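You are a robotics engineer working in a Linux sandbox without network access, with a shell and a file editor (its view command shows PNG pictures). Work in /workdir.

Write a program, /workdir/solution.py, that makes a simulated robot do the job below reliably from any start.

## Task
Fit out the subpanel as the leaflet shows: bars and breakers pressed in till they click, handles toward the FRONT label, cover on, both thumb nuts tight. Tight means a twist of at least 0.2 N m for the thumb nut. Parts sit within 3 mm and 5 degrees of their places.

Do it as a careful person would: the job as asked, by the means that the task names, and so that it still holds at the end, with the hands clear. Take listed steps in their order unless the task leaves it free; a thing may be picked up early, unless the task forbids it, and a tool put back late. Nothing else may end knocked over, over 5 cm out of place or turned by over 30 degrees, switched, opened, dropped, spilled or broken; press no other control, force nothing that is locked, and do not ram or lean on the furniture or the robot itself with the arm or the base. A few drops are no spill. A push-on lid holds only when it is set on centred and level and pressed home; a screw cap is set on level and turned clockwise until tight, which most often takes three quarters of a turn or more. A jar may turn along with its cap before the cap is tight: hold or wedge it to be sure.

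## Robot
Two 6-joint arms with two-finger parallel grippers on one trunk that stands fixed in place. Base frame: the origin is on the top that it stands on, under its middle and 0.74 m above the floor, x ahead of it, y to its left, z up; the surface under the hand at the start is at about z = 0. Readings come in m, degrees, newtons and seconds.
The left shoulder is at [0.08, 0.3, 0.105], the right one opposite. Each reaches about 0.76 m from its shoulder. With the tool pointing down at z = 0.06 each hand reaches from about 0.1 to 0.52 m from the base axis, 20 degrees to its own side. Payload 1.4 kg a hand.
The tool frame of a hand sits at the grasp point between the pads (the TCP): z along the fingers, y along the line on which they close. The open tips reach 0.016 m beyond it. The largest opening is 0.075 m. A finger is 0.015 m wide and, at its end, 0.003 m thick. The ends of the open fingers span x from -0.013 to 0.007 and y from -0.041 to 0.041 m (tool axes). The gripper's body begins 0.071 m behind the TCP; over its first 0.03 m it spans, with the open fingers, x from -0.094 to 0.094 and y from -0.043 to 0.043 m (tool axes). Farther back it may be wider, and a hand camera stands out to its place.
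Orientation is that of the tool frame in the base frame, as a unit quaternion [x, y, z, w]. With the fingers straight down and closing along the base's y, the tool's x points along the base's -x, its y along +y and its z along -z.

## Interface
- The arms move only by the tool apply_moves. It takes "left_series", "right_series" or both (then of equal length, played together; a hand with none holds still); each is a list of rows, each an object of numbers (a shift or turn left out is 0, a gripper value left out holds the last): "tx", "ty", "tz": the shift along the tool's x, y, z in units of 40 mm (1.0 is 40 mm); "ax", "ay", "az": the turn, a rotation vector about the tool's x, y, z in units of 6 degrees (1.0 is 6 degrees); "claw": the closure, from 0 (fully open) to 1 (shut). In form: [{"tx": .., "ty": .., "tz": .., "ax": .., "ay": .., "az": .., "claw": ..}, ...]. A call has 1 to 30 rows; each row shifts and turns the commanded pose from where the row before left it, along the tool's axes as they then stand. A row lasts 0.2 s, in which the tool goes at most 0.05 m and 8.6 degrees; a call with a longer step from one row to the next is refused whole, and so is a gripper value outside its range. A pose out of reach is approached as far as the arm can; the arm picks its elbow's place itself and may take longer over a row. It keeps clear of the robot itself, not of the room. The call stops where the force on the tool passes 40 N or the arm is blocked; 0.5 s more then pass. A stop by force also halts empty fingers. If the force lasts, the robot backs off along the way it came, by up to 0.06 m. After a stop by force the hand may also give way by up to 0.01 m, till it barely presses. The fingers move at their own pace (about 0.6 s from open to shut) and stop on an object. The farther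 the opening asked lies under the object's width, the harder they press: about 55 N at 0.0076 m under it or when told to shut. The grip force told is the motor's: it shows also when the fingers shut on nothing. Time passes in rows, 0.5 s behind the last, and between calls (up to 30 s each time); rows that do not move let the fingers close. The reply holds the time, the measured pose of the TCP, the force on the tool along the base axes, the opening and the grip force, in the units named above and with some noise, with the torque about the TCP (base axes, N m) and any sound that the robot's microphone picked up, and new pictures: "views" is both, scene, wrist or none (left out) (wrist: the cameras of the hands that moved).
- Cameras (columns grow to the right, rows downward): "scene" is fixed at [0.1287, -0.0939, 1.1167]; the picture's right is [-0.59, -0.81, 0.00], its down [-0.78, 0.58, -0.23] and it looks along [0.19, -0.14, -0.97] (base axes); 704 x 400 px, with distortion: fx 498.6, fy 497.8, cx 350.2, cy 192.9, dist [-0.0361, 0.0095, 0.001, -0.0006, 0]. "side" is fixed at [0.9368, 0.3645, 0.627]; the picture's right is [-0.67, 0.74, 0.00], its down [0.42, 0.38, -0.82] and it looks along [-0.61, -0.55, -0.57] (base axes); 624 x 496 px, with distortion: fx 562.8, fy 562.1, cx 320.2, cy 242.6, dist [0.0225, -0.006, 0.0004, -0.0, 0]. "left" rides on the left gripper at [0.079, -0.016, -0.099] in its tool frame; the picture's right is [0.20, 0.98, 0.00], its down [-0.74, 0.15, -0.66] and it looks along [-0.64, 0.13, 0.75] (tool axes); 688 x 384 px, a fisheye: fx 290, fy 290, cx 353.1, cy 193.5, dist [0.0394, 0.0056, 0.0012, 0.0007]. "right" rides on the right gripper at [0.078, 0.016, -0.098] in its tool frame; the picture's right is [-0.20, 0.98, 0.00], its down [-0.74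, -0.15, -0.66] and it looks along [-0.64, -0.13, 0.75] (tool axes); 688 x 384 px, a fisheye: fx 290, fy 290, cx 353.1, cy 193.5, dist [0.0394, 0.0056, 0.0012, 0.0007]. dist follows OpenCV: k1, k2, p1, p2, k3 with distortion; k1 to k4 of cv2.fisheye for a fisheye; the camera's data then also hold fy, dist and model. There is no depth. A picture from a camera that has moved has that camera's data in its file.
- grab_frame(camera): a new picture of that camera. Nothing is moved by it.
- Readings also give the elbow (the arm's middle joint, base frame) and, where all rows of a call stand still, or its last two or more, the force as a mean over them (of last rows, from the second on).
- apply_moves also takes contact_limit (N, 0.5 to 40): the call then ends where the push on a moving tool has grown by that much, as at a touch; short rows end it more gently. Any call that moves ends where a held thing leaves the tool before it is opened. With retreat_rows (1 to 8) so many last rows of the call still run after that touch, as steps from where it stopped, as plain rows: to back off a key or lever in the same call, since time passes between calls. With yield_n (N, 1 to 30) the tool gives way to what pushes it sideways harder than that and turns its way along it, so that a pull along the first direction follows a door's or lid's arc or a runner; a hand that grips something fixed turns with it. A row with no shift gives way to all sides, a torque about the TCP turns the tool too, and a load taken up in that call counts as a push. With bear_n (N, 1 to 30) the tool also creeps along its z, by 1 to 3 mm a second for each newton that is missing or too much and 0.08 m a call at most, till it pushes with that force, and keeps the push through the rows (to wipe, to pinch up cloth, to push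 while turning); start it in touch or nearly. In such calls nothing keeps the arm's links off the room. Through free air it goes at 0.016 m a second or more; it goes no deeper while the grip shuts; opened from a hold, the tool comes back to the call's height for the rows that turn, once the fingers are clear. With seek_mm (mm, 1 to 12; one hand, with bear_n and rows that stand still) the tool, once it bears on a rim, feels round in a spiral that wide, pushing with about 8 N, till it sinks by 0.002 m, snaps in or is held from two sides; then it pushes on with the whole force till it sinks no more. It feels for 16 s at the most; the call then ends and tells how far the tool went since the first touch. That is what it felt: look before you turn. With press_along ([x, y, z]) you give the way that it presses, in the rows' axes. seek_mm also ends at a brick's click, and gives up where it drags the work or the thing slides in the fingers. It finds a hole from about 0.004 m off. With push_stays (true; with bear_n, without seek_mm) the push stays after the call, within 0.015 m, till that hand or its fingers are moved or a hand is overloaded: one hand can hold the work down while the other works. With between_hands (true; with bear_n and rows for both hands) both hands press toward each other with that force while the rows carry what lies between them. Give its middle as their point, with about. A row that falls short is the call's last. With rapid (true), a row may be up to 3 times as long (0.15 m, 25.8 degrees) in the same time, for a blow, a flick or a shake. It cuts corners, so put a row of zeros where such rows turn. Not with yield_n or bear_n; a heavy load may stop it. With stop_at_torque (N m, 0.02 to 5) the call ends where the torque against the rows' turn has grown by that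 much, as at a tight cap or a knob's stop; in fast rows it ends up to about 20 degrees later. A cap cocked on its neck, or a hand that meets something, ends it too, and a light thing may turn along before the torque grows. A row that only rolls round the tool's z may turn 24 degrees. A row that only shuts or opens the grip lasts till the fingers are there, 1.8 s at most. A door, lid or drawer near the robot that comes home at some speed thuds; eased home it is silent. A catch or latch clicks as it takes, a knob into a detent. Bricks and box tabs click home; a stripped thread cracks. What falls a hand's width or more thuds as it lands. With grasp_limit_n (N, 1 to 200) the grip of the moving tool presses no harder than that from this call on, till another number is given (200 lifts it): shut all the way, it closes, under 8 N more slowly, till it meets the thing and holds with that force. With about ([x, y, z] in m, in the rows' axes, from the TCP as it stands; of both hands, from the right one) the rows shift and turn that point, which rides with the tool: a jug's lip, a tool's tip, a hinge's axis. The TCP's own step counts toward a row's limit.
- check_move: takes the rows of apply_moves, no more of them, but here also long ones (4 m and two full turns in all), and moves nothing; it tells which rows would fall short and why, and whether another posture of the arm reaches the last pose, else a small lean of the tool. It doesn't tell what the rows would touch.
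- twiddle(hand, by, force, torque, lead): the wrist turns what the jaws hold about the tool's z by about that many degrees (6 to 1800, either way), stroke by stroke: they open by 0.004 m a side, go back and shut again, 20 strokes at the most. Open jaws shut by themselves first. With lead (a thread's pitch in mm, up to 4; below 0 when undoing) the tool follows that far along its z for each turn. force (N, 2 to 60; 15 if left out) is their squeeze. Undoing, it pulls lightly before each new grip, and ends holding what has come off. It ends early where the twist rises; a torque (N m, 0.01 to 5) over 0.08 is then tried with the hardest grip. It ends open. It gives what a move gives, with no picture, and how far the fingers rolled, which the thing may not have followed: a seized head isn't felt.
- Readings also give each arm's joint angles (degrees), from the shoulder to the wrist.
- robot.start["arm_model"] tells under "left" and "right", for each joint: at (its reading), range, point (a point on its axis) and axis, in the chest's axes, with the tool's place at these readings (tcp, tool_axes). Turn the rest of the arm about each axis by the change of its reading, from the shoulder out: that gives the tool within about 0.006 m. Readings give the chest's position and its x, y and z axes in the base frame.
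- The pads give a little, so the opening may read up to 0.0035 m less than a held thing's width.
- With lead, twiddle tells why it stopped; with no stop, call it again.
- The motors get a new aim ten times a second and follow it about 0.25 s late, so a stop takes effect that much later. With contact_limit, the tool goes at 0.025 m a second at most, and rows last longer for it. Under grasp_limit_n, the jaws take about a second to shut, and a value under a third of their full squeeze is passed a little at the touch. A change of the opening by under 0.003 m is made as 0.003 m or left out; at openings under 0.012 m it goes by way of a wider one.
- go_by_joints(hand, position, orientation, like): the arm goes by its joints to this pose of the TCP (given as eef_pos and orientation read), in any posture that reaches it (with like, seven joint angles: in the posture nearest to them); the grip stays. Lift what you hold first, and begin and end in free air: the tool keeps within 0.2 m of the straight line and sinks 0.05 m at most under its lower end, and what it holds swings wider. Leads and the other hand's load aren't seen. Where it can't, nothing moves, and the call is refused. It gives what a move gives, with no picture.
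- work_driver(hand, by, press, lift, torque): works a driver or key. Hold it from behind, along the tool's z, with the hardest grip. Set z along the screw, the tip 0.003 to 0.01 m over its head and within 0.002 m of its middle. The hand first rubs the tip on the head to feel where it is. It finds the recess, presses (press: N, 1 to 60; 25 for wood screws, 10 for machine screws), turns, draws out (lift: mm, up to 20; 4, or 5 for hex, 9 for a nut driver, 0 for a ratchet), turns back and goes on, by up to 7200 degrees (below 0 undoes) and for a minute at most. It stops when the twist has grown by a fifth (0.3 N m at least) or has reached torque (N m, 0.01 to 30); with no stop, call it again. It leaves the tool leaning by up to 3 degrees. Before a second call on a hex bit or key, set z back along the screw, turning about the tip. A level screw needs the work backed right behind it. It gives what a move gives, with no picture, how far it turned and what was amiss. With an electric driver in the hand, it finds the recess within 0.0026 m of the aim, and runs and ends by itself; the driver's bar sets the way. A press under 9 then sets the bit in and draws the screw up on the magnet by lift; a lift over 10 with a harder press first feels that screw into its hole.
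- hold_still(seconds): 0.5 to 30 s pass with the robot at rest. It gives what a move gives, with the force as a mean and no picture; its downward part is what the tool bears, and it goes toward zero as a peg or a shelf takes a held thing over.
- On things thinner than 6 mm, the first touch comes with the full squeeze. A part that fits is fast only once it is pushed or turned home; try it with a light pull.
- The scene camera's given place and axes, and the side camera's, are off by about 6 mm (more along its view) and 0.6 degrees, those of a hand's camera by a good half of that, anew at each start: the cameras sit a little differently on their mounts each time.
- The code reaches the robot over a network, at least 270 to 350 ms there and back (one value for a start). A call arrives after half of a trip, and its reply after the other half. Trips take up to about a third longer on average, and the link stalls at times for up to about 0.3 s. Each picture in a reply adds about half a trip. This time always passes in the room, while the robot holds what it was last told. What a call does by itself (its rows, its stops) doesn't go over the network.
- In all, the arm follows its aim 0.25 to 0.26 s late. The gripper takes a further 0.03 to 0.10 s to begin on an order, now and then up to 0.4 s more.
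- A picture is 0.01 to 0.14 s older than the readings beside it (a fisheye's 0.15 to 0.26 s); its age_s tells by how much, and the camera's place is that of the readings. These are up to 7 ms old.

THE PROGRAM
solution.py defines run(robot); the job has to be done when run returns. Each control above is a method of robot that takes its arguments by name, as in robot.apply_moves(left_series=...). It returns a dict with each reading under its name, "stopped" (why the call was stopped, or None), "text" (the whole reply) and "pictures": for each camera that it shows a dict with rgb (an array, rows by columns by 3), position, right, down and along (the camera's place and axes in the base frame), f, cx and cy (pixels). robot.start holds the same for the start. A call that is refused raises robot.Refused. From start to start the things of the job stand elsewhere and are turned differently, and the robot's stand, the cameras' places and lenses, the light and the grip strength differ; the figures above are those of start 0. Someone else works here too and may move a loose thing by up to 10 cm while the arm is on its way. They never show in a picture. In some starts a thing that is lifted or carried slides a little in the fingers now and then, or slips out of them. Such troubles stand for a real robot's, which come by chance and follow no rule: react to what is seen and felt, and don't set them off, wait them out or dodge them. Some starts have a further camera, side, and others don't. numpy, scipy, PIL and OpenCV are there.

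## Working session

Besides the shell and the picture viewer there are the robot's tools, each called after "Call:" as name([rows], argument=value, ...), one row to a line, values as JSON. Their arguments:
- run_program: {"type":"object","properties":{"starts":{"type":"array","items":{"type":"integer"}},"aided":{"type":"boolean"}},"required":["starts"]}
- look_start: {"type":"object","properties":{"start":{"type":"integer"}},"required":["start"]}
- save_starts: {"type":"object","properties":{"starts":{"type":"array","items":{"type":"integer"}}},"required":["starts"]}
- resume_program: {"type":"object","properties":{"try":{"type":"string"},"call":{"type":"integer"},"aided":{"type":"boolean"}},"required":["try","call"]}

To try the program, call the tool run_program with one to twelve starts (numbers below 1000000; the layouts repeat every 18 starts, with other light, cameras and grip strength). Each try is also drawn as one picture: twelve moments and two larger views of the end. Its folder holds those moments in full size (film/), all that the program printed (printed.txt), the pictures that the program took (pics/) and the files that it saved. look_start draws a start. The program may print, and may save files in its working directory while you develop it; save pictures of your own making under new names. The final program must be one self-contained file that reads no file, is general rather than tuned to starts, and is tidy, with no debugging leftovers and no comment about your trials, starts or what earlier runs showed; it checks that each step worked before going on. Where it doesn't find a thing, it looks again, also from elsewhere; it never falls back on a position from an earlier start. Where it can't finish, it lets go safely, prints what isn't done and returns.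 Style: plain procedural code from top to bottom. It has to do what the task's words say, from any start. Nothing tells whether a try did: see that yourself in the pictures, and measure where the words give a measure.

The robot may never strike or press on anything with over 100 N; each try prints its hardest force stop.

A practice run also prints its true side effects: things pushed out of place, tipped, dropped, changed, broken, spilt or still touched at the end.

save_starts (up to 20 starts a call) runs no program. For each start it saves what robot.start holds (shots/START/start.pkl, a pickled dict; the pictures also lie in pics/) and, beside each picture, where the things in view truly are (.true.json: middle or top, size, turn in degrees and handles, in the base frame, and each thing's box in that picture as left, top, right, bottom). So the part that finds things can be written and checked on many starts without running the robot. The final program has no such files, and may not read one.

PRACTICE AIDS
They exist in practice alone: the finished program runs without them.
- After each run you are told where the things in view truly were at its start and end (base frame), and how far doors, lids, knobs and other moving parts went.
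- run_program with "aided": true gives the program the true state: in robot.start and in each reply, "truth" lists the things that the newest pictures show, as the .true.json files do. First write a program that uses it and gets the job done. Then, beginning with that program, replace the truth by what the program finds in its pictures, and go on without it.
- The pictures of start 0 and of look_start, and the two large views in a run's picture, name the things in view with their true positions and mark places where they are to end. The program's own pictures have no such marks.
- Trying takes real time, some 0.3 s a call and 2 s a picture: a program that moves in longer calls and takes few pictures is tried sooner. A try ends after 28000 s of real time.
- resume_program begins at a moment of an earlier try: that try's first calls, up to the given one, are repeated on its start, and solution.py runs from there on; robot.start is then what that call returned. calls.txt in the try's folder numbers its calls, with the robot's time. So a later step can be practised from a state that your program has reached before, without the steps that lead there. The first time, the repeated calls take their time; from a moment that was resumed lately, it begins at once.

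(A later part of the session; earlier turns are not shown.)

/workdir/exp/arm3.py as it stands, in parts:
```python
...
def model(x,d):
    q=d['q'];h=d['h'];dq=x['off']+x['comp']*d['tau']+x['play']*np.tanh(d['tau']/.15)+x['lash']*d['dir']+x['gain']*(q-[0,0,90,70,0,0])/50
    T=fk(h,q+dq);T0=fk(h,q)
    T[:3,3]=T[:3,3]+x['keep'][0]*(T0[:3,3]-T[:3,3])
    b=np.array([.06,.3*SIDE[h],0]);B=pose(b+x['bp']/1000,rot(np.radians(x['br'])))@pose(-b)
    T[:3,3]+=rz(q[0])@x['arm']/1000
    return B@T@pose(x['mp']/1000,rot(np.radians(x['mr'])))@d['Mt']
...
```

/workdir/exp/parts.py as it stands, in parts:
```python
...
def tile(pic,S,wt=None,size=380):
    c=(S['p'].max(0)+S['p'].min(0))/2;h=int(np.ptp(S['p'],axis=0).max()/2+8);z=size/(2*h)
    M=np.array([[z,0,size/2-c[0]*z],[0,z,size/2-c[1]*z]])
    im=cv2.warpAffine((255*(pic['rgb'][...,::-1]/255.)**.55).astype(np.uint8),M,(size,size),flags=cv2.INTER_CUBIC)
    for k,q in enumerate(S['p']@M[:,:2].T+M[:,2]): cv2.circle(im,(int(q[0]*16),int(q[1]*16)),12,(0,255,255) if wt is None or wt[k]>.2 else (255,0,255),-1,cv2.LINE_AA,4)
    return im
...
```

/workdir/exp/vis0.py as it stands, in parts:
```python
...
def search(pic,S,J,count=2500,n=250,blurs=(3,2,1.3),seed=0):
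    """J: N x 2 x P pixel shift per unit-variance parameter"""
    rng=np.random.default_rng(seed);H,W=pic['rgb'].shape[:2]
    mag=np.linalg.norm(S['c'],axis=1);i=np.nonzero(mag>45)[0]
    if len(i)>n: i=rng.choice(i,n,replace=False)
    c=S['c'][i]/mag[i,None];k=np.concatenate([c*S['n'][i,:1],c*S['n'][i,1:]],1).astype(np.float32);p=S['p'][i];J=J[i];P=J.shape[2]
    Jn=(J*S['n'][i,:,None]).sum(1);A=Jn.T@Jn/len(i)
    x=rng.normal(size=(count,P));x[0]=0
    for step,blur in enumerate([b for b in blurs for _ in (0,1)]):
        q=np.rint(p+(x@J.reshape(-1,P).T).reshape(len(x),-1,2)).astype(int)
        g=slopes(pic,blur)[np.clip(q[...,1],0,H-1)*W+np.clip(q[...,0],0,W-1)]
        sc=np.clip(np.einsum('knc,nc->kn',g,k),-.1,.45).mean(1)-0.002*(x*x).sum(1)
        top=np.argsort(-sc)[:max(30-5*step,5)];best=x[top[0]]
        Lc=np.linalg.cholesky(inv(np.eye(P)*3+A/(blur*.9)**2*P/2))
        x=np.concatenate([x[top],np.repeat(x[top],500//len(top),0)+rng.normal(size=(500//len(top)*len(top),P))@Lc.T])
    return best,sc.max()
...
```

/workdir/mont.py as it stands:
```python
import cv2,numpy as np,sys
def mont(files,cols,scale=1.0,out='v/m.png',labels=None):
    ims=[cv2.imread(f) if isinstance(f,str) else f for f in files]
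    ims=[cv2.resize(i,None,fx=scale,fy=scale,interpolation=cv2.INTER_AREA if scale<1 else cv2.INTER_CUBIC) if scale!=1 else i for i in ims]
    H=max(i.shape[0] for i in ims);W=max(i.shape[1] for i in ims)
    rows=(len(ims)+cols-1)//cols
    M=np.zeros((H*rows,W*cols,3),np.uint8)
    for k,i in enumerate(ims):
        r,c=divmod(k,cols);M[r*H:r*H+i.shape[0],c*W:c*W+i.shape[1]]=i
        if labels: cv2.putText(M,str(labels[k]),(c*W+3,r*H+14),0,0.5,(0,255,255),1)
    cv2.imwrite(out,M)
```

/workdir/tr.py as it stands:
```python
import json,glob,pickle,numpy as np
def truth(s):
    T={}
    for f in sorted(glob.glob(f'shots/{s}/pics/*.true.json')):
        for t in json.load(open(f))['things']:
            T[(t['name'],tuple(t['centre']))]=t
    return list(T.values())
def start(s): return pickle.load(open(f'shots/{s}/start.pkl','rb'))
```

```bash
mkdir -p /workdir/src /workdir/dev && cd /workdir && cat > src/10_geometry.py <<'E'
"""Fit out the subpanel: two bars, eleven breakers, the cover and two thumb nuts.

Every part has a small solid model. Fitting its edges to the pictures feeds one Kalman filter that
holds the places of the parts together with the errors of the arms and the cameras. Each part is
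then fetched, looked at again in the fingers over its seat, pushed home and checked.
Lengths are in metres and angles in degrees; only the shapes are written in millimetres.
"""
import itertools

import cv2
import numpy as np
from scipy.spatial import ConvexHull
from scipy.spatial.transform import Rotation

# ---------------------------------------------------------------- poses

X, Y, Z = 0, 1, 2
inv = np.linalg.inv
norm = np.linalg.norm


def shift(x=0.0, y=0.0, z=0.0):
    """Pose, or stack of poses, of a pure translation."""
    place = np.stack(np.broadcast_arrays(x, y, z), -1)
    pose = np.tile(np.eye(4), place.shape[:-1] + (1, 1))
    pose[..., :3, 3] = place
    return pose


def spin(axis, degrees):
    """Pose, or stack of poses, of a pure turn about a coordinate axis."""
    angle = np.radians(degrees)
    pose = np.tile(np.eye(4), np.shape(angle) + (1, 1))
    i, j = (axis + 1) % 3, (axis + 2) % 3
    pose[..., i, i] = pose[..., j, j] = np.cos(angle)
    pose[..., j, i] = np.sin(angle)
    pose[..., i, j] = -np.sin(angle)
    return pose


def from_twist(twist):
    """Pose from a shift followed by a rotation vector in radians."""
    pose = np.eye(4)
    pose[:3, :3] = cv2.Rodrigues(np.array(twist[3:], float))[0]
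    pose[:3, 3] = twist[:3]
    return pose


def to_twist(pose):
    return np.r_[pose[:3, 3], Rotation.from_matrix(pose[:3, :3]).as_rotvec()]


def adjoint(pose):
    """Matrix that carries a twist from the pose's own frame to the frame it is given in."""
    matrix = np.zeros((6, 6))
    matrix[:3, :3] = matrix[3:, 3:] = pose[:3, :3]
    matrix[:3, 3:] = np.cross(pose[:3, 3], pose[:3, :3].T).T
    return matrix


def transform(pose, points):
    return np.asarray(points) @ np.swapaxes(pose[..., :3, :3], -1, -2) + (
        pose[..., None, :3, 3] if pose.ndim > 2 else pose[:3, 3])


def apart(a, b):
    """Distance and angle between two poses."""
    twist = to_twist(inv(a) @ b)
    return norm(twist[:3]), np.degrees(norm(twist[3:]))


def spread(*sigmas):
    """Covariance of a twist from three lengths in millimetres and three angles in degrees."""
    return np.diag(np.r_[np.array(sigmas[:3]) / 1000, np.radians(sigmas[3:])] ** 2)


# ---------------------------------------------------------------- kinematics

SIDE = {"left": 1.0, "right": -1.0}
DOWN = spin(Y, 180)
JOINT_AXES = (Z, Y, Y, Y, X, Z)
JOINT_LOW = np.array([-140.0, -88.0, 2.0, -88.0, -88.0, -118.0])
JOINT_HIGH = np.array([140.0, 118.0, 175.0, 88.0, 88.0, 118.0])
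STIFFNESS = np.radians([80.0, 80.0, 80.0, 10.0, 10.0, 10.0])  # N m per degree
STICTION = np.array([0.1, 0.45, 0.4, 0.2, 0.15, 0.17])
UPPER_ARM, FOREARM, WRIST_LINK = 0.264, (0.245, 0.0, 0.06), 0.074
WRIST_TO_TCP = (0.044, 0.0, 0.1663)


def shoulder(hand):
    return np.array([0.06, 0.3 * SIDE[hand], 0.105])


def links(hand, joints):
    """Poses of the six links and of the tool for one or many sets of joint angles."""
    q = np.moveaxis(np.asarray(joints, float), -1, 0)
    steps = [shift(*shoulder(hand)) @ spin(Z, q[0]), shift(0.02) @ spin(Y, q[1]),
             shift(z=UPPER_ARM) @ spin(Y, q[2] - 90), shift(*FOREARM) @ spin(Y, q[3] - 90),
             shift(z=-WRIST_LINK) @ spin(X, q[4]), DOWN @ spin(Z, q[5]), shift(*WRIST_TO_TCP)]
    return list(itertools.accumulate(steps, np.matmul))


def forward(hand, joints):
    return links(hand, joints)[-1]


def inverse(hand, pose):
    """Joint angles for one or many tool poses; not a number where the arm is too short."""
    wrist = pose[..., :3, 3] - pose[..., :3, :3] @ WRIST_TO_TCP - shoulder(hand)
    yaw = np.degrees(np.arctan2(wrist[..., 1], wrist[..., 0]))
    local = spin(Z, -yaw) @ pose
    lean = np.degrees(np.arcsin(np.clip(local[..., 1, 2], -1, 1)))
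    pitch = np.arctan2(-local[..., 0, 2], -local[..., 2, 2])
    rest = DOWN @ spin(X, -lean) @ spin(Y, -np.degrees(pitch)) @ local
    roll = np.degrees(np.arctan2(rest[..., 1, 0], rest[..., 0, 0]))
    out = np.hypot(wrist[..., 0], wrist[..., 1]) - 0.02 + WRIST_LINK * np.sin(pitch)
    up = wrist[..., 2] + WRIST_LINK * np.cos(pitch)
    a, b = UPPER_ARM, norm(FOREARM)
    cosine = (out ** 2 + up ** 2 - a * a - b * b) / (2 * a * b)
    bend = np.arccos(np.where(np.abs(cosine) <= 1, cosine, np.nan))
    lift = np.degrees(np.arctan2(out, up) - np.arctan2(b * np.sin(bend), a + b * np.cos(bend)))
    elbow = np.degrees(bend + np.arctan2(FOREARM[2], FOREARM[0]))
    return np.stack([yaw, lift, elbow, np.degrees(pitch) + 180 - lift - elbow, lean, roll], -1)


def room_in_joints(joints):
    """Degrees left to the nearest joint limit or to the stretched elbow; negative out of reach."""
    room = np.minimum(joints - JOINT_LOW, JOINT_HIGH - joints).min(-1)
    return np.nan_to_num(np.minimum(room, (joints[..., 2] - 22) / 2), nan=-90.0)


def joint_twists(chain):
    """The base-frame twist of each joint for one radian, as columns."""
    return np.array([adjoint(link)[:, 3 + axis] for link, axis in zip(chain, JOINT_AXES)]).T


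def jacobian(hand, joints):
    """Shift of the TCP and turn of the tool along the base axes for one radian of each joint."""
    chain = links(hand, joints)
    return adjoint(shift(*-chain[-1][:3, 3])) @ joint_twists(chain)


def gravity_torques(chain):
    """Rough torque of the arm's own weight about each joint."""
    at = [link[:3, 3] for link in chain]
    masses = [(1.2, (at[1] + at[2]) / 2, 2), (1.0, (at[2] + at[3]) / 2, 3), (0.7, at[4], 4),
              (0.8, transform(chain[-1], (-0.03, 0.0, -0.1)), 6)]
    twists = joint_twists(chain)
    return sum((np.arange(6) < borne_by) * (-9.8 * mass * np.array([0, 0, 1, y, -x, 0]) @ twists)
               for mass, (x, y, _), borne_by in masses)


E
cat > src/20_shapes.py <<'E'
# ---------------------------------------------------------------- shapes
# A part's frame: x to the right along the panel, y to the rear, z up from its underside.

TABLE, STEEL, BLACK = (150, 146, 135), (122, 125, 132), (42, 42, 44)
WHITE, BRASS, COPPER, FINGER = (188, 183, 173), (125, 92, 25), (110, 45, 20), (62, 62, 63)
PAINT = {"red": (170, 35, 28), "blue": (30, 75, 150), "yellow": (185, 150, 20), "green": (45, 125, 55)}
SLOT_PITCH = 25.4
BREAKER_ROW = ("green", "red", "red", "blue", "yellow", "blue", "blue", "red", "yellow", "red", "blue")


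def solid(corners, colour):
    """A convex solid from its corners."""
    points = np.array(corners, float) / 1000
    hull = ConvexHull(points)
    planes, face = np.unique(np.round(hull.equations, 5) + 0.0, axis=0, return_inverse=True)
    edges = {tuple(sorted(np.delete(triangle, k))) for i, triangle in enumerate(hull.simplices)
             for k in range(3) if face[i] != face[hull.neighbors[i, k]]}
    middle = (points.max(0) + points.min(0)) / 2
    return {"points": points, "planes": planes, "edges": points[np.array(sorted(edges))], "middle": middle,
            "radius": norm(points - middle, axis=1).max(), "colour": np.array(colour, float)}


def box(xs, ys, zs, colour):
    return solid(list(itertools.product(xs, ys, zs)), colour)


def circle(radius, corners):
    angles = np.arange(corners) * 2 * np.pi / corners
    return radius * np.c_[np.cos(angles), np.sin(angles)]


def post(x, y, radius, zs, colour, corners=12):
    return solid([(x + a, y + b, z) for a, b in circle(radius, corners) for z in zs], colour)


def assemble(solids):
    """A shape made of convex solids, with the arrays that drawing it needs."""
    points = np.concatenate([s["points"] for s in solids])
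    middle = (points.max(0) + points.min(0)) / 2
    return {"solids": solids, "points": points, "middle": middle, "radius": norm(points - middle, axis=1).max(),
            "edges": np.concatenate([s["edges"] for s in solids]),
            "owner": np.concatenate([[k] * len(s["edges"]) for k, s in enumerate(solids)]),
            "middles": np.array([s["middle"] for s in solids]), "radii": np.array([s["radius"] for s in solids])}


def enclosure_shape():
    solids = [box((-167, 167), (-84, 84), (0, 6.7), (100, 100, 102)),
              box((-157, 157), (-37.5, 37.5), (6.7, 12.3), BLACK),
              box((-152, 152), (-53.7, -45), (6.7, 6.9), (150, 145, 138))]
    for k in range(12):
        x = (k - 5.5) * SLOT_PITCH
        solids.append(box((x - 1.1, x + 1.1), (-9, 9), (12.3, 22.6), COPPER))
    rail = ((37.5, 6.7), (37.5, 19.3), (39.5, 24), (44, 24), (44, 6.7))
    for s, colour in ((-1, (50, 150, 70)), (1, WHITE)):
        solids += [box((-168, 168), (s * 82.1, s * 84.9), (0, 54), STEEL),
                   box((s * 165.2, s * 168), (-84.9, 84.9), (0, 54), STEEL),
                   solid([(x, s * y, z) for x in (-157.8, 157.8) for y, z in rail], BLACK),
                   post(s * 150, s * 64, 7.4, (6.7, 54.3), STEEL),
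                   post(s * 150, s * 64, 3.2, (54.3, 66.5), (190, 190, 190))]
        for end in (-1, 1):
            x, y = s * 30 + end * 36.3, s * 62
            length = (x - 8.4, x + 8.4)
            solids += [box(length, (y - 8.7, y + 8.7), (6.7, 32.7), colour),
                       box((x + end * 4, x + end * 8.4), (y - 8.7, y + 8.7), (32.7, 37.1), colour),
                       box(length, (y - 8.7, y - 5.3), (32.7, 37.1), colour),
                       box(length, (y + 5.3, y + 8.7), (32.7, 37.1), colour)]
    return assemble(solids)


def breaker_shape(colour):
    slots = (-SLOT_PITCH / 2, SLOT_PITCH / 2) if colour == "green" else (0.0,)
    extra = slots[-1]
    half = 11.8 + extra
    walls = [[(-half, 13), (-half, 2), (2 - half, 0)]]
    for x in slots:
        walls += [[(x + s * 1.5, 13), (x + s * 1.5, 2.5), (x + s * 3, 0)] for s in (-1, 1)]
    walls.append([(half, 13), (half, 2), (half - 2, 0)])
    feet = [solid([(x, y, z) for x, z in a + b for y in (-37, 37)], BLACK) for a, b in zip(walls[::2], walls[1::2])]
    return assemble(feet + [box((-half, half), (-37, 37), (13, 40), BLACK),
                            box((-half, half), (-21.9, 21.9), (40, 56.1), BLACK),
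                            box((-10.5 - extra, 10.5 + extra), (-19.2, 5.5), (56.1, 56.4), PAINT[colour]),
                            box((-7 - extra, 7 + extra), (-14.6, -6.2), (56.1, 65.8), PAINT[colour]),
                            box((-7.5, 7.5), (7.8, 18.7), (56.1, 56.4), WHITE)])


def bar_shape(metal, screws):
    solids = [box((-40, 40), (-4.9, 4.9), (0, 14.5), metal)]
    for x in np.arange(-3, 4) * 11.1:
        solids += [post(x, 0, 3.2, (14.5, 16.5), screws, 8),
                   solid([(x + a, y, 6.3 + b) for a, b in circle(2.05, 8) for y in (-5, 5)], (25, 25, 25))]
    return assemble(solids)


def cover_shape():
    solids = []
    for s in (-1, 1):
        solids += [box((-170, 170), (s * 23.3, s * 87), (0, 3), STEEL),
                   box((s * 154, s * 170), (-23.3, 23.3), (0, 3), STEEL),
                   box((-29.5, 29.5), (s * 53.5, s * 63.5), (3, 18.6), BLACK)]
    return assemble(solids)


def nut_shape():
    return assemble([post(0, 0, 12.3, (4.5, 16), BRASS, 18), post(0, 0, 7, (0, 4.5), BRASS),
                     post(0, 0, 2.7, (16, 16.1), (20, 15, 5))])


# Sections of a finger in the tool frame: z, the span in x, and the span in y from its pad outward.
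FINGER_SECTIONS = ((15.6, (-5.4, 6.5), (0.0, 2.7)), (-9.0, (-26.2, 6.2), (0.5, 7.1)),
                   (-43.5, (-58.7, 6.8), (3.2, 20.6)), (-60.0, (-94.0, 7.5), (3.2, 24.0)))


def gripper_shape(width):
    solids = [box((-94, 12), (-66, 66), (-95, -57), FINGER)]
    for s in (-1, 1):
        sections = [[(x, s * (500 * width + y), z) for x in xs for y in ys] for z, xs, ys in FINGER_SECTIONS]
        solids += [solid(a + b, FINGER) for a, b in zip(sections, sections[1:])]
    return assemble(solids)


SHAPES = {"enclosure": enclosure_shape(), "cover": cover_shape(), "nut": nut_shape(),
          "brass": bar_shape(BRASS, PAINT["green"]), "silver": bar_shape((108, 108, 108), (108, 108, 108)),
          **{colour: breaker_shape(colour) for colour in PAINT}}


E
cat > src/30_belief.py <<'E'
# ---------------------------------------------------------------- what is believed
# A frame has a pose in its parent (None: the base) and six entries in the filter for that pose's
# error. An arm's tool frame also has the joints' errors: for each joint an offset, and gains on
# its gravity torque, on the sign of that torque and on the side of its backlash.

JOINT_ERROR_MEAN = np.array([[0, 0, 0, 0, 0, 0], [0, .07, 0, .33, .3, 0], [0, 0, 0, .07, .22, .1],
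                             [-.1, -.02, -.02, -.03, -.05, -.01]])
JOINT_ERROR_SIGMA = np.array([[1, .8, .8, 2.5, 2.5, 3], [0, .04, .06, .12, .4, .1], [0, .05, .05, .1, .15, .25],
                              [.04, .02, .02, .03, .03, .03]])
TOOL_WANDER = spread(0.7, 0.7, 0.7, 0.2, 0.2, 0.2)

belief = {"covariance": np.zeros((0, 0)), "frames": []}
arms = {}
cameras = {}
things = []


def grow_filter(covariance):
    """Make room in the filter for new errors and return their indices."""
    old, new = len(belief["covariance"]), len(covariance)
    belief["covariance"] = np.pad(belief["covariance"], (0, new))
    belief["covariance"][old:, old:] = covariance
    return np.arange(old, old + new)


def new_frame(parent, pose, covariance, **more):
    frame = {"parent": parent, "pose": pose, "at": grow_filter(covariance), **more}
    belief["frames"].append(frame)
    return frame


def reset_frame(frame, parent, pose, covariance):
    """Put a frame somewhere else and forget what was known about it."""
    frame.update(parent=parent, pose=pose)
    belief["covariance"][frame["at"]] = belief["covariance"][:, frame["at"]] = 0
    loosen(frame, covariance)


def loosen(frame, covariance):
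    belief["covariance"][np.ix_(frame["at"], frame["at"])] += covariance


def on_table(pose, millimetres, degrees):
    """Covariance, in its own frame, of a thing that may slide and turn on the table."""
    to_own = adjoint(inv(pose) @ shift(*pose[:3, 3]))
    return to_own @ spread(millimetres, millimetres, 0.15, 0.1, 0.1, degrees) @ to_own.T


def joint_features(arm, joints):
    torque = gravity_torques(links(arm["hand"], joints))
    return np.array([np.ones(6), torque, np.tanh(torque / 0.15), arm["lash"]])


def locate(frame):
    """Pose of a frame in the base, and its base-frame twist for each error in the filter."""
    if frame is None:
        return np.eye(4), np.zeros((6, len(belief["covariance"])))
    pose, slope = locate(frame["parent"])
    if "joints" in frame:
        features = frame["features"]
        chain = links(frame["hand"], frame["joints"] + (frame["errors"] * features).sum(0))
        twists = np.radians(adjoint(pose) @ joint_twists(chain))
        slope[:, frame["errors_at"]] = (twists[:, None] * features).reshape(6, -1)
        pose = pose @ chain[-1]
    pose = pose @ frame["pose"]
    slope[:, frame["at"]] = adjoint(pose)
    return pose, slope


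def where(frame):
    return locate(frame)[0]


def correct(errors):
    for frame in belief["frames"]:
        frame["pose"] = frame["pose"] @ from_twist(errors[frame["at"]])
        if "joints" in frame:
            frame["errors"] = frame["errors"] + errors[frame["errors_at"]].reshape(4, 6)


def relative(frame, camera):
    """Pose of a frame in a camera, and its twist in its own axes for each error in the filter."""
    (pose, slope), (eye, eye_slope) = locate(frame), locate(camera)
    return inv(eye) @ pose, adjoint(inv(pose)) @ (slope - eye_slope)


def learn(frame, camera, fit):
    """Take a fitted pose of a frame in a camera into the filter."""
    slope = relative(frame, camera)[1]
    gain = belief["covariance"] @ slope.T @ inv(fit["prior"])
    covariance = belief["covariance"] - gain @ (fit["prior"] - fit["posterior"]) @ gain.T
    belief["covariance"] = (covariance + covariance.T) / 2
    for _ in range(2):
        correct(gain @ to_twist(inv(relative(frame, camera)[0]) @ fit["pose"]))


def read_tool(reply, hand):
    pose = shift(*reply[hand + "_eef_pos"])
    pose[:3, :3] = Rotation.from_quat(reply[hand + "_orientation"]).as_matrix()
    return pose


def read_joints(reply, hand):
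    """Joint angles from the readings, with their rounding evened out against the tool's pose."""
    told, side = reply[hand + "_joint angles"], SIDE[hand]
    joints = np.array([-side * told[0], told[1], told[3], told[4], side * (told[5] - 90), -side * told[6]])
    tool, read = forward(hand, joints), read_tool(reply, hand)
    miss = np.r_[read[:3, 3] - tool[:3, 3], to_twist(read @ inv(tool))[3:], np.zeros(6)]
    weight = np.repeat([1 / 6e-5, 1 / 9e-4, 1 / 7e-4, 1 / 7e-4], 3)
    slope = np.r_[jacobian(hand, joints), np.eye(6)]
    return joints + np.degrees(np.linalg.lstsq(slope * weight[:, None], miss * weight, rcond=None)[0])


def picture_pose(picture):
    pose = shift(*picture["position"])
    u, _, v = np.linalg.svd(np.array([picture["right"], picture["down"], picture["along"]]).T)
    pose[:3, :3] = u @ v
    return pose


def set_up(start):
    """Begin the filter with both arms and all cameras as they are read at the start."""
    belief.update(covariance=np.zeros((0, 0)), frames=[])
    things.clear()
    cameras.clear()
    for hand in SIDE:
        foot = shift(*shoulder(hand)[:2])
        about_foot = adjoint(foot)
        base = new_frame(None, foot @ spin(Y, -0.8) @ inv(foot),
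                         about_foot @ spread(8, 4, 2, 0.3, 0.7, 0.2) @ about_foot.T)
        arm = arms[hand] = new_frame(base, np.eye(4), TOOL_WANDER, hand=hand, joints=read_joints(start, hand),
                                     errors=JOINT_ERROR_MEAN.copy(), lash=np.zeros(6), sag=np.zeros(6),
                                     aim=read_tool(start, hand), holds=None, width=None)
        arm["errors_at"] = grow_filter(np.diag(JOINT_ERROR_SIGMA.ravel() ** 2))
    for name, picture in start["pictures"].items():
        if name in arms:
            mount = inv(read_tool(start, name)) @ picture_pose(picture)
            cameras[name] = new_frame(arms[name], mount, spread(2.5, 2.5, 5, 0.35, 0.35, 0.35))
        else:
            cameras[name] = new_frame(None, picture_pose(picture), spread(5, 5, 10, 0.5, 0.5, 0.5))
    take_readings(start)


def take_readings(reply):
    """Follow the arms to their new readings; what was known of a tool's wander fades as it moves."""
    for hand, arm in arms.items():
        joints = read_joints(reply, hand)
        distance, angle = apart(forward(hand, arm["joints"]), forward(hand, joints))
        kept = np.exp(-distance / 0.15 - angle / 45)
        belief["covariance"][arm["at"]] *= kept
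        belief["covariance"][:, arm["at"]] *= kept
        loosen(arm, (1 - kept ** 2) * TOOL_WANDER)
        arm["pose"] = from_twist(kept * to_twist(arm["pose"]))
        arm["lash"] = np.clip(arm["lash"] + (joints - arm["joints"]) / 0.1, -1, 1)
        arm.update(joints=joints, features=joint_features(arm, joints), reply=reply)
        width = reply[hand + "_width"]
        if arm["width"] is None or abs(width - arm["width"]) > 2e-4:
            arm.update(width=width, shape=gripper_shape(width))


def joints_for(arm, pose):
    """The joint readings at which the tool truly has this pose (or these poses, near each other)."""
    joints = inverse(arm["hand"], inv(arm["parent"]["pose"]) @ pose @ inv(arm["pose"]))
    flat = joints.reshape(-1, 6)
    reached = flat[np.isfinite(flat).all(1)]
    features = joint_features(arm, reached[len(reached) // 2]) if len(reached) else arm["features"]
    return joints - (arm["errors"] * features).sum(0)


def tool_at(arm, joints):
    """The true poses of the tool at these joint readings."""
    offset = (arm["errors"] * arm["features"]).sum(0)
    return arm["parent"]["pose"] @ forward(arm["hand"], joints + offset) @ arm["pose"]


E
cat > src/40_vision.py <<'E'
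# ---------------------------------------------------------------- seeing

MODEL_ERROR = spread(0.1, 0.1, 0.1, 0.05, 0.05, 0.05)
FISHEYE_RADIUS = 335
GOOD_FIT = 0.5


def project(picture, points):
    """Pixels of points given in the camera's frame."""
    x, y, z = np.moveaxis(np.asarray(points), -1, 0)
    k = picture["dist"]
    if picture["model"] == "fisheye":
        radius = np.hypot(x, y) + 1e-12
        angle = np.arctan2(radius, z)
        t = angle * angle
        scale = angle * (1 + t * (k[0] + t * (k[1] + t * (k[2] + t * k[3])))) / radius
        u, v = x * scale, y * scale
    else:
        a, b = np.clip(x / np.maximum(z, 1e-3), -2, 2), np.clip(y / np.maximum(z, 1e-3), -2, 2)
        r = a * a + b * b
        scale = 1 + r * (k[0] + r * (k[1] + r * k[4]))
        u = a * scale + 2 * k[2] * a * b + k[3] * (r + 2 * a * a)
        v = b * scale + k[2] * (r + 2 * b * b) + 2 * k[3] * a * b
    return np.stack([picture["f"] * u + picture["cx"], picture["fy"] * v + picture["cy"]], -1)


def sight_lines(picture, pixels):
    """Unit rays, in the camera's frame, through pixels."""
    centre, focal = np.array([picture["cx"], picture["cy"]]), np.array([picture["f"], picture["fy"]])
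    flat = (pixels - centre) / focal
    for _ in range(4):
        if picture["model"] == "fisheye":
            angle = norm(flat, axis=-1, keepdims=True)
            rays = np.concatenate([flat * np.sinc(angle / np.pi), np.cos(angle)], -1)
        else:
            rays = np.concatenate([flat, np.ones_like(flat[..., :1])], -1)
        flat = flat + 0.93 * (pixels - project(picture, rays)) / focal
    return rays / norm(rays, axis=-1, keepdims=True)


def in_picture(picture, pixels, margin=4):
    height, width = picture["rgb"].shape[:2]
    u, v = np.moveaxis(pixels, -1, 0)
    inside = (u > margin) & (u < width - 1 - margin) & (v > margin) & (v < height - 1 - margin)
    if picture["model"] == "fisheye":
        inside &= np.hypot(u - picture["cx"], v - picture["cy"]) < FISHEYE_RADIUS - margin
    return inside


def scenery(camera, without=()):
    """The grippers and the known things, each with its pose in the camera; and the table's pose there."""
    from_base = inv(where(camera))
    frames = [f for f in [*arms.values(), *things] if not f.get("lost") and not any(f is w for w in without)]
    return {"table": from_base, "bodies": [(frame, from_base @ where(frame)) for frame in frames]}


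def cast(scene, rays):
    """For each ray: the distance to what it meets, which body and solid that is, its colour and its normal."""
    up = scene["table"][:3, Z]
    depth = (up @ scene["table"][:3, 3]) / np.minimum(rays @ up, -1e-3) + 2e-4
    body, part = np.full(len(rays), -1), np.full(len(rays), -1)
    colour, normal = np.tile(np.array(TABLE, float), (len(rays), 1)), np.tile(up, (len(rays), 1))
    for number, (frame, pose) in enumerate(scene["bodies"]):
        shape, eye = frame["shape"], inv(pose)[:3, 3]
        local = rays @ pose[:3, :3]
        near = np.flatnonzero(passes_near(local, (shape["middle"] - eye)[None], shape["radius"])[:, 0])
        hits = passes_near(local[near], shape["middles"] - eye, shape["radii"])
        for k in np.flatnonzero(hits.any(0)):
            planes, i = shape["solids"][k]["planes"], near[hits[:, k]]
            rate = local[i] @ planes[:, :3].T + 1e-12
            reach = -(planes[:, :3] @ eye + planes[:, 3]) / rate
            entries = np.where(rate < 0, reach, -np.inf)
            entry = entries.max(1)
            met = (entry < np.where(rate > 0, reach, np.inf).min(1)) & (entry > 0) & (entry < depth[i])
            i = i[met]
            depth[i], body[i], part[i], colour[i] = entry[met], number, k, shape["solids"][k]["colour"]
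            normal[i] = planes[entries[met].argmax(1), :3] @ pose[:3, :3].T
    return depth, body, part, colour, normal


def passes_near(rays, centres, radii):
    """Which rays meet which spheres."""
    outside = (centres ** 2).sum(1) - radii ** 2
    return rays @ centres.T > np.where(outside > 0, np.sqrt(np.abs(outside)), -9.0)


def outline(picture, scene, frame, pose, gap=3.0):
    """Points on the frame's edges that should show in the picture, with the change of colour across each."""
    shape = frame["shape"]
    scene = {"table": scene["table"], "bodies": [(frame, pose)] + [b for b in scene["bodies"] if b[0] is not frame]}
    ends = project(picture, transform(pose, shape["edges"]))
    lengths = norm(ends[:, 1] - ends[:, 0], axis=1)
    counts = np.clip(np.round(lengths / gap), lengths > 0.7, 150).astype(int)
    edge = np.repeat(np.arange(len(counts)), counts)
    along = (np.arange(len(edge)) - np.repeat(np.cumsum(counts) - counts, counts) + 0.5) / counts[edge]
    run = shape["edges"][edge, 1] - shape["edges"][edge, 0]
    points = shape["edges"][edge, 0] + run * along[:, None]
    seen = transform(pose, points)
    pixels = project(picture, seen)
    inside = in_picture(picture, pixels) & (seen[:, Z] > 0.01)
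    points, run, seen, pixels, edge = (a[inside] for a in (points, run, seen, pixels, edge))
    across = (project(picture, transform(pose, points + run * 1e-3)) - pixels)[:, ::-1] * (1, -1)
    across /= norm(across, axis=1, keepdims=True) + 1e-12
    step = 1.2 if picture["model"] == "fisheye" else 0.6
    rays = sight_lines(picture, np.concatenate([pixels - step * across, pixels + step * across, pixels]))
    depth, body, part, colour, normal = (a.reshape(3, len(points), *a.shape[1:]) for a in cast(scene, rays))
    distance = norm(seen, axis=1)
    own = (body[:2] == 0) & (part[:2] == shape["owner"][edge])
    grippers = [k for k, (other, _) in enumerate(scene["bodies"]) if k and "joints" in other]
    shown = (depth[2] > distance - 0.0012) & own.any(0) & (own | (depth[:2] > distance - 0.012)).all(0)
    shown &= ~np.isin(body, grippers).any(0)
    repainted = np.abs(colour[0] - colour[1]).max(1) > 10
    shown &= repainted | ((normal[0] * normal[1]).sum(1) < 0.7)
    if "joints" in frame:
        shown &= (body[:2] != 0).any(0) & (points[:, Z] > -0.03)
    lit = colour * (0.72 + 0.28 * normal @ scene["table"][:3, Z])[..., None]
    return {"points": points[shown], "pixels": pixels[shown], "across": across[shown],
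            "contrast": (lit[1] - lit[0])[shown]}


def pixel_slopes(picture, pose, points):
    """How each point's pixel moves with each entry of a twist in the thing's own frame."""
    here = project(picture, transform(pose, points))
    return np.stack([(project(picture, transform(pose @ from_twist(step * 1e-5), points)) - here) / 1e-5
                     for step in np.eye(6)], -1)


def colour_slopes(picture, blur):
    """The picture's colour gradients, relative to its local brightness, at one blur."""
    if ("slopes", blur) not in picture:
        soft = cv2.GaussianBlur(picture["rgb"].astype(np.float32), (0, 0), blur)
        both = np.concatenate([cv2.Sobel(soft, -1, 1, 0), cv2.Sobel(soft, -1, 0, 1)], 2)
        picture["slopes", blur] = (both * (blur * 0.31) / (soft.mean(2, keepdims=True) + 25)).reshape(-1, 6)
    return picture["slopes", blur]


def search(picture, edges, slopes, tries):
    """Annealed random search for the unit-normal parameters that lay the edges best on the picture's."""
    random = np.random.default_rng(0)
    height, width = picture["rgb"].shape[:2]
    strength = norm(edges["contrast"], axis=1)
    chosen = random.permutation(np.flatnonzero(strength > min(45, 0.6 * strength.max())))[:200]
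    hue, across, slopes = edges["contrast"][chosen] / strength[chosen, None], edges["across"][chosen], slopes[chosen]
    wanted = np.concatenate([hue * across[:, :1], hue * across[:, 1:]], 1).astype(np.float32)
    moves = np.einsum("nc,ncp->np", across, slopes)
    guesses = np.r_[np.zeros((1, 6)), random.normal(size=(tries, 6))]
    finest = np.clip(np.sqrt((moves ** 2).sum(1).mean()) / 2, 1.3, 3.0)
    for stage, blur in enumerate(np.minimum([3, 3, 2, 2, 1.3, 1.3], np.ceil(finest) if finest > 1.3 else 1.3)):
        pixels = edges["pixels"][chosen] + (guesses @ slopes.reshape(-1, 6).T).reshape(len(guesses), -1, 2)
        u, v = np.moveaxis(np.clip(np.rint(pixels), 0, (width - 1, height - 1)).astype(np.int32), -1, 0)
        found = np.einsum("knc,nc->kn", colour_slopes(picture, blur)[v * width + u], wanted)
        score = np.clip(found, -0.1, 0.45).mean(1) - 0.002 * (guesses ** 2).sum(1)
        best = guesses[np.argsort(-score)[:30 - 5 * stage]]
        scatter = np.linalg.cholesky(inv(3 * np.eye(6) + moves.T @ moves / len(moves) * 3.7 / blur ** 2))
        copies = np.repeat(best, 400 // len(best), 0)
        guesses = np.r_[best, copies + random.normal(size=copies.shape) @ scatter.T]
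    return best[0]


def match_edges(picture, edges, reach):
    """For each edge point: how far across it the picture's edge lies, and how clear that edge is (0 to 1)."""
    if "soft" not in picture:
        picture["soft"] = cv2.GaussianBlur(picture["rgb"].astype(np.float32), (0, 0), 0.6)
    steps = np.arange(-reach - 0.5, reach + 0.51, 0.5)
    across = edges["across"][:, None]
    line = edges["pixels"][:, None] + across * steps[:, None]
    profile = sum(cv2.remap(picture["soft"], (line + aside * across[..., ::-1] * (1, -1)).astype(np.float32), None,
                            cv2.INTER_LINEAR, borderMode=cv2.BORDER_REPLICATE) for aside in (-1, 0, 1)) / 3
    change = profile[:, 2:] - profile[:, :-2]
    strength = norm(edges["contrast"], axis=1, keepdims=True)
    signed = np.einsum("nsc,nc->ns", change, edges["contrast"] / (strength + 1e-6))
    response = np.where(strength < 60, norm(change, axis=2), signed) / (profile[:, 1:-1].mean(2) + 25)
    before, middle, after = response[:, :-2], response[:, 1:-1], response[:, 2:]
    peaks = (middle >= after) & (middle > before)
    best = np.where(peaks, middle * np.exp(-(steps[2:-2] / reach) ** 2), -1).argmax(1)[:, None]
    a, b, c, peak = (np.take_along_axis(v, best, 1)[:, 0] for v in (before, middle, after, peaks))
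    offset = steps[2:-2][best[:, 0]] + 0.5 * np.clip(0.5 * (a - c) / np.minimum(a - 2 * b + c, -1e-6), -0.5, 0.5)
    return offset, np.clip((b - 0.03) / 0.12, 0, 1) * peak


def fit_pose(picture, scene, frame, guess, prior):
    """The pose in the camera at which the frame's edges agree best with the picture and with the prior.

    Its "support" is the share of the edges that the picture confirms. None if too little of it is in view.
    """
    gap = np.clip(frame["shape"]["radius"] * picture["f"] / norm(transform(guess, frame["shape"]["middle"])) / 35, 1.5, 5)
    pose, edges = guess, outline(picture, scene, frame, guess, gap)
    if len(edges["points"]) < 20:
        return None
    scatter = np.linalg.cholesky(prior) * 1.3
    slopes = pixel_slopes(picture, pose, edges["points"]) @ scatter
    doubt = np.sqrt((slopes ** 2).sum((1, 2)).mean())
    if doubt > 1.5:
        pose = pose @ from_twist(scatter @ search(picture, edges, slopes, int(np.clip(15 * doubt ** 2, 300, 3000))))
    firmness = inv(prior)
    for reach in (3.0, 2.0, 1.5):
        if doubt > 1.5 and reach > 1.5:
            edges = outline(picture, scene, frame, pose, gap)
            if len(edges["points"]) < 20:
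                return None
        edges["pixels"] = project(picture, transform(pose, edges["points"]))
        offset, clarity = match_edges(picture, edges, reach)
        trust = np.clip(norm(edges["contrast"], axis=1) / 80, 0.3, 1)
        moves = np.einsum("nc,ncp->np", edges["across"], pixel_slopes(picture, pose, edges["points"]))
        strayed, step = to_twist(inv(guess) @ pose), np.zeros(6)
        for _ in range(4):
            miss = offset - moves @ step
            weight = trust * clarity / (1 + (3 * miss / reach) ** 2)
            information = moves.T * weight * min(1, 40 / max(weight.sum(), 1)) / 0.4 ** 2
            step = np.linalg.solve(information @ moves + firmness, information @ offset - firmness @ strayed)
        pose = pose @ from_twist(step)
    agreed = np.minimum(2 * clarity, 1) * (np.abs(offset - moves @ step) < 0.8)
    strayed = to_twist(inv(guess) @ pose)
    return {"pose": pose, "prior": prior, "posterior": inv(information @ moves + firmness),
            "support": agreed @ trust ** 2 / (trust ** 2).sum(), "count": (trust ** 2).sum() * gap,
            "surprise": np.sqrt(strayed @ firmness @ strayed), "edges": edges, "agreed": agreed}


def measure(picture, camera, frame, slack=0.0):
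    """Fit a frame where the filter expects it, give or take some slack."""
    guess, slope = relative(frame, camera)
    prior = slope @ belief["covariance"] @ slope.T + MODEL_ERROR + slack
    return fit_pose(picture, scenery(camera), frame, guess, prior)


def sight(picture, camera, frame):
    """Measure a frame and, if the fit is good, learn from it. Returns the fit, or None if it isn't in view."""
    fit = measure(picture, camera, frame)
    if fit:
        fit["good"] = fit["support"] > GOOD_FIT and fit["surprise"] < 6
        if fit["good"]:
            learn(frame, camera, fit)
    return fit


E
cat > dev/lib.py <<'E'
import sys,glob,json,pickle,time,os
sys.path.insert(0,'/workdir')
for _f in sorted(glob.glob('/workdir/src/*.py')): exec(compile(open(_f).read(),_f,'exec'))
np.set_printoptions(precision=3,suppress=True,linewidth=170)
from mont import mont
from tr import truth,start
def load(f):
    p=json.load(open(f[:-4]+'.json'));p['rgb']=cv2.imread(f)[...,::-1].copy();p['file']=f;return p
def mm(T): t=to_twist(T);return np.r_[t[:3]*1000,np.degrees(t[3:])].round(2)
def kind_of(t):
    n=t['name']
    return n.split()[0] if 'breaker' in n or 'bar' in n else 'enclosure' if 'enclosure' in n else 'cover' if 'cover' in n else 'nut' if 'nut' in n else None
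def tpose(t,flip=0):
    R=spin(Z,t['yaw'])
    if t['tilt']>45: R=R@(spin(X,90 if flip else -90) if 'bar' in t['name'] else spin(Y,90 if flip else -90))
    return shift(*t['centre'])@R@shift(z=-t['size'][2]/2)
def draw(pic,fits,z=2,box=None,gam=.6):
    im=cv2.resize((255*(pic['rgb'][...,::-1]/255.)**gam).astype(np.uint8),None,fx=z,fy=z,interpolation=cv2.INTER_CUBIC)
    for f in fits:
        if not f: continue
        P=project(pic,transform(f['pose'],f['edges']['points']))
        for q,a in zip((P+.5)*z-.5,f['agreed']): cv2.circle(im,(int(q[0]*16),int(q[1]*16)),9 if z<3 else 14,((0,255,255) if f.get('good',1) else (255,255,0)) if a>.4 else (255,0,255),-1,cv2.LINE_AA,4)
    return im if box is None else im[int(box[1]*z):int(box[3]*z),int(box[0]*z):int(box[2]*z)]
E
cat > /tmp/t1.py <<'E'
exec(open('/workdir/dev/lib.py').read())
s=int(sys.argv[1]);st=start(s);set_up(st);L=pickle.load(open(f'runs/006_start{s}/log.pkl','rb'))
for t in truth(s):
    k=kind_of(t)
    if k and t['tilt']<45:
        T=tpose(t);things.append(new_frame(None,T,on_table(T,3,2),kind=k,shape=SHAPES[k]))
things.sort(key=lambda t:-t['shape']['radius'])
for h in SIDE:
    f=sight(st['pictures'][h],cameras[h],arms[h]);print(h,round(f['support'],2),round(f['surprise'],1))
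F={h:sorted(glob.glob(f'runs/006_start{s}/pics/*{h}.png'))[1:] for h in SIDE};print({h:len(v) for h,v in F.items()},len(L))
ims=[]
for h,r,B in L:
    take_readings(r);pic=load(F[h].pop(0));t0=time.time();before=where(arms[h])
    fits=[sight(pic,cameras[h],t) for t in [arms[h]]+things]
    print(h,round(time.time()-t0,2),mm(inv(before)@where(arms[h])),' '.join(f"{t.get('kind','F')[:2]}{f['support']:.2f}/{f['surprise']:.0f}" for t,f in zip([arms[h]]+things,fits) if f))
    ims.append(draw(pic,fits,1.1))
mont(ims[::len(ims)//4][:4],2,1,'v/m1.png')
E
python /tmp/t1.py 14 | cut -c1-230 | awk 'NR<14||NR%4==0'
```

```text
left 0.91 2.3
right 0.97 2.0
{'left': 32, 'right': 33} 65
right 0.5 [ 9.87  4.03 -3.5  -1.67  2.66  2.22] F0.69/2 co0.95/1 en0.55/1 re0.83/1 bl0.71/1 ye0.52/1 bl0.57/2 re0.77/1 re0.61/1 br0.77/1
right 0.22 [-1.59  0.61  0.3   0.3  -0.06  0.24] F0.55/1 co0.97/2 en0.63/3 re0.97/3 bl0.70/1 ye0.62/1 bl0.55/1 re0.95/1 re0.62/2 br0.64/2
right 0.22 [-0.64  0.63 -0.17 -0.37  0.35 -0.39] F0.66/2 co0.98/2 en0.58/2 re0.83/2 bl0.87/1 ye0.59/1 bl0.47/2 re0.76/1 re0.74/1
right 0.22 [ 0.25  1.55 -0.02  0.14 -0.02 -0.19] F0.70/1 co0.94/1 en0.63/2 re0.73/3 bl0.74/2 bl0.88/1 re0.94/0 br0.69/1
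right 0.17 [-1.04  1.41  0.05 -0.11 -0.09 -0.24] F0.68/1 co0.93/4 en0.65/3 re0.71/3 bl0.82/2 bl0.86/1 re0.95/1 br0.74/1
right 0.18 [ 2.08 -2.43  0.55  0.12  0.17  0.39] F0.70/1 co0.96/5 en0.60/4 re0.78/2 bl0.80/1 bl0.83/0 re0.98/1 br0.75/1
right 0.24 [-1.28  1.5   1.07 -0.14  0.06 -0.1 ] F0.88/1 co0.93/2 en0.60/1 re0.74/2 bl0.46/1 bl0.59/1 re0.94/2 br0.66/1 si0.72/1
right 0.27 [-0.56 -1.02  0.41  0.03 -0.15  0.34] F0.90/1 co0.88/2 en0.57/1 gr0.86/1 re0.81/1 bl0.60/2 si0.81/1
right 0.21 [ 0.06  0.27  0.3  -0.12  0.07  0.08] F0.85/1 co0.93/1 en0.62/1 gr0.98/1 re0.79/1 bl0.64/1 ye0.51/1 bl0.60/1 re0.62/1 si0.90/1
right 0.24 [ 0.14 -0.14  0.04  0.09  0.09 -0.09] F0.74/1 co0.89/0 en0.57/1 gr0.86/1 re0.69/2 bl0.82/3 ye0.67/2 bl0.87/2 re0.75/2 br0.67/1 si0.86/1
right 0.16 [-0.02 -0.57 -0.04  0.08 -0.02  0.15] F0.99/1 co0.89/2 en0.60/1 gr0.87/1 ye0.72/2 re0.82/1 re1.00/1 br0.77/1 si0.90/1
right 0.19 [-0.03  0.    0.5   0.01  0.28  0.07] F0.74/1 co0.89/2 en0.61/1 gr0.83/1 re0.82/2 bl0.86/1 br0.85/1 si0.47/1
right 0.18 [-1.34 -0.58  0.38  0.11 -0.07  0.23] F0.84/1 co0.89/3 en0.58/4 gr0.96/1 re0.88/1 ye0.82/1 bl0.93/1 re0.90/1 br0.81/1 nu0.91/0
right 0.16 [-0.79 -0.53  0.17  0.03  0.01 -0.12] F0.60/2 co0.95/1 en0.59/2 re0.83/2
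right 0.14 [-0.8  -0.22  0.39  0.19 -0.03 -0.01] F0.85/0 co0.96/2 en0.53/2 gr0.84/1 re0.82/1 bl0.91/1 br0.82/1 si0.74/0
right 0.18 [ 0.71  0.06 -0.68 -0.18  0.08 -0.27] F0.94/1 co0.83/2 en0.60/3 gr0.77/3 re0.70/1 si0.62/1
left 0.22 [-0.22 -0.72 -1.04  0.13  0.1  -0.11] F0.86/1 co0.94/1 en0.59/1 gr0.89/2 re0.84/1 bl0.83/1 ye0.78/1 bl0.71/0 re0.63/0 si0.91/0
left 0.21 [-1.81  0.27 -0.1   0.01 -0.14 -0.27] F0.81/0 co0.96/3 en0.59/2 gr0.85/1 re0.83/2 bl0.87/1 bl0.86/2 re0.93/1 si0.79/1
left 0.23 [ 0.92 -0.07  0.42 -0.02  0.17  0.29] F0.67/1 co0.70/2 en0.58/2 gr0.85/0 re0.88/2 re0.89/1 bl0.90/1 bl0.88/2 re0.71/3 si0.80/1
left 0.2 [ 0.1  -0.78 -1.2  -0.16  0.03  0.1 ] F0.75/1 co0.85/1 en0.69/2 gr0.79/1 ye0.76/4 bl0.83/2 re0.87/2 re0.77/2 br0.88/2 si0.74/1 nu0.90/1
left 0.19 [ 0.03  0.37  0.16  0.03 -0.02 -0.09] F0.79/1 co0.96/1 en0.57/1 gr0.72/1 re0.80/1 bl0.86/2 br0.88/1 si0.61/1
left 0.19 [-0.09  0.26  0.08 -0.02  0.19 -0.07] F0.67/1 co0.89/1 en0.54/1 gr0.77/2 ye0.95/2 bl0.99/0 br0.90/1 si0.69/2
left 0.13 [ 0.53  0.9  -0.52 -0.21  0.07 -0.12] F0.86/1 co0.88/4 en0.51/1 gr0.68/2 re0.78/1 bl0.81/1 si0.28/1
left 0.18 [-0.06 -0.16  0.42  0.12  0.05  0.12] F0.61/0 co0.81/2 en0.55/2 gr0.74/1 re0.87/3 re0.64/1 bl0.72/2 si0.41/0
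```

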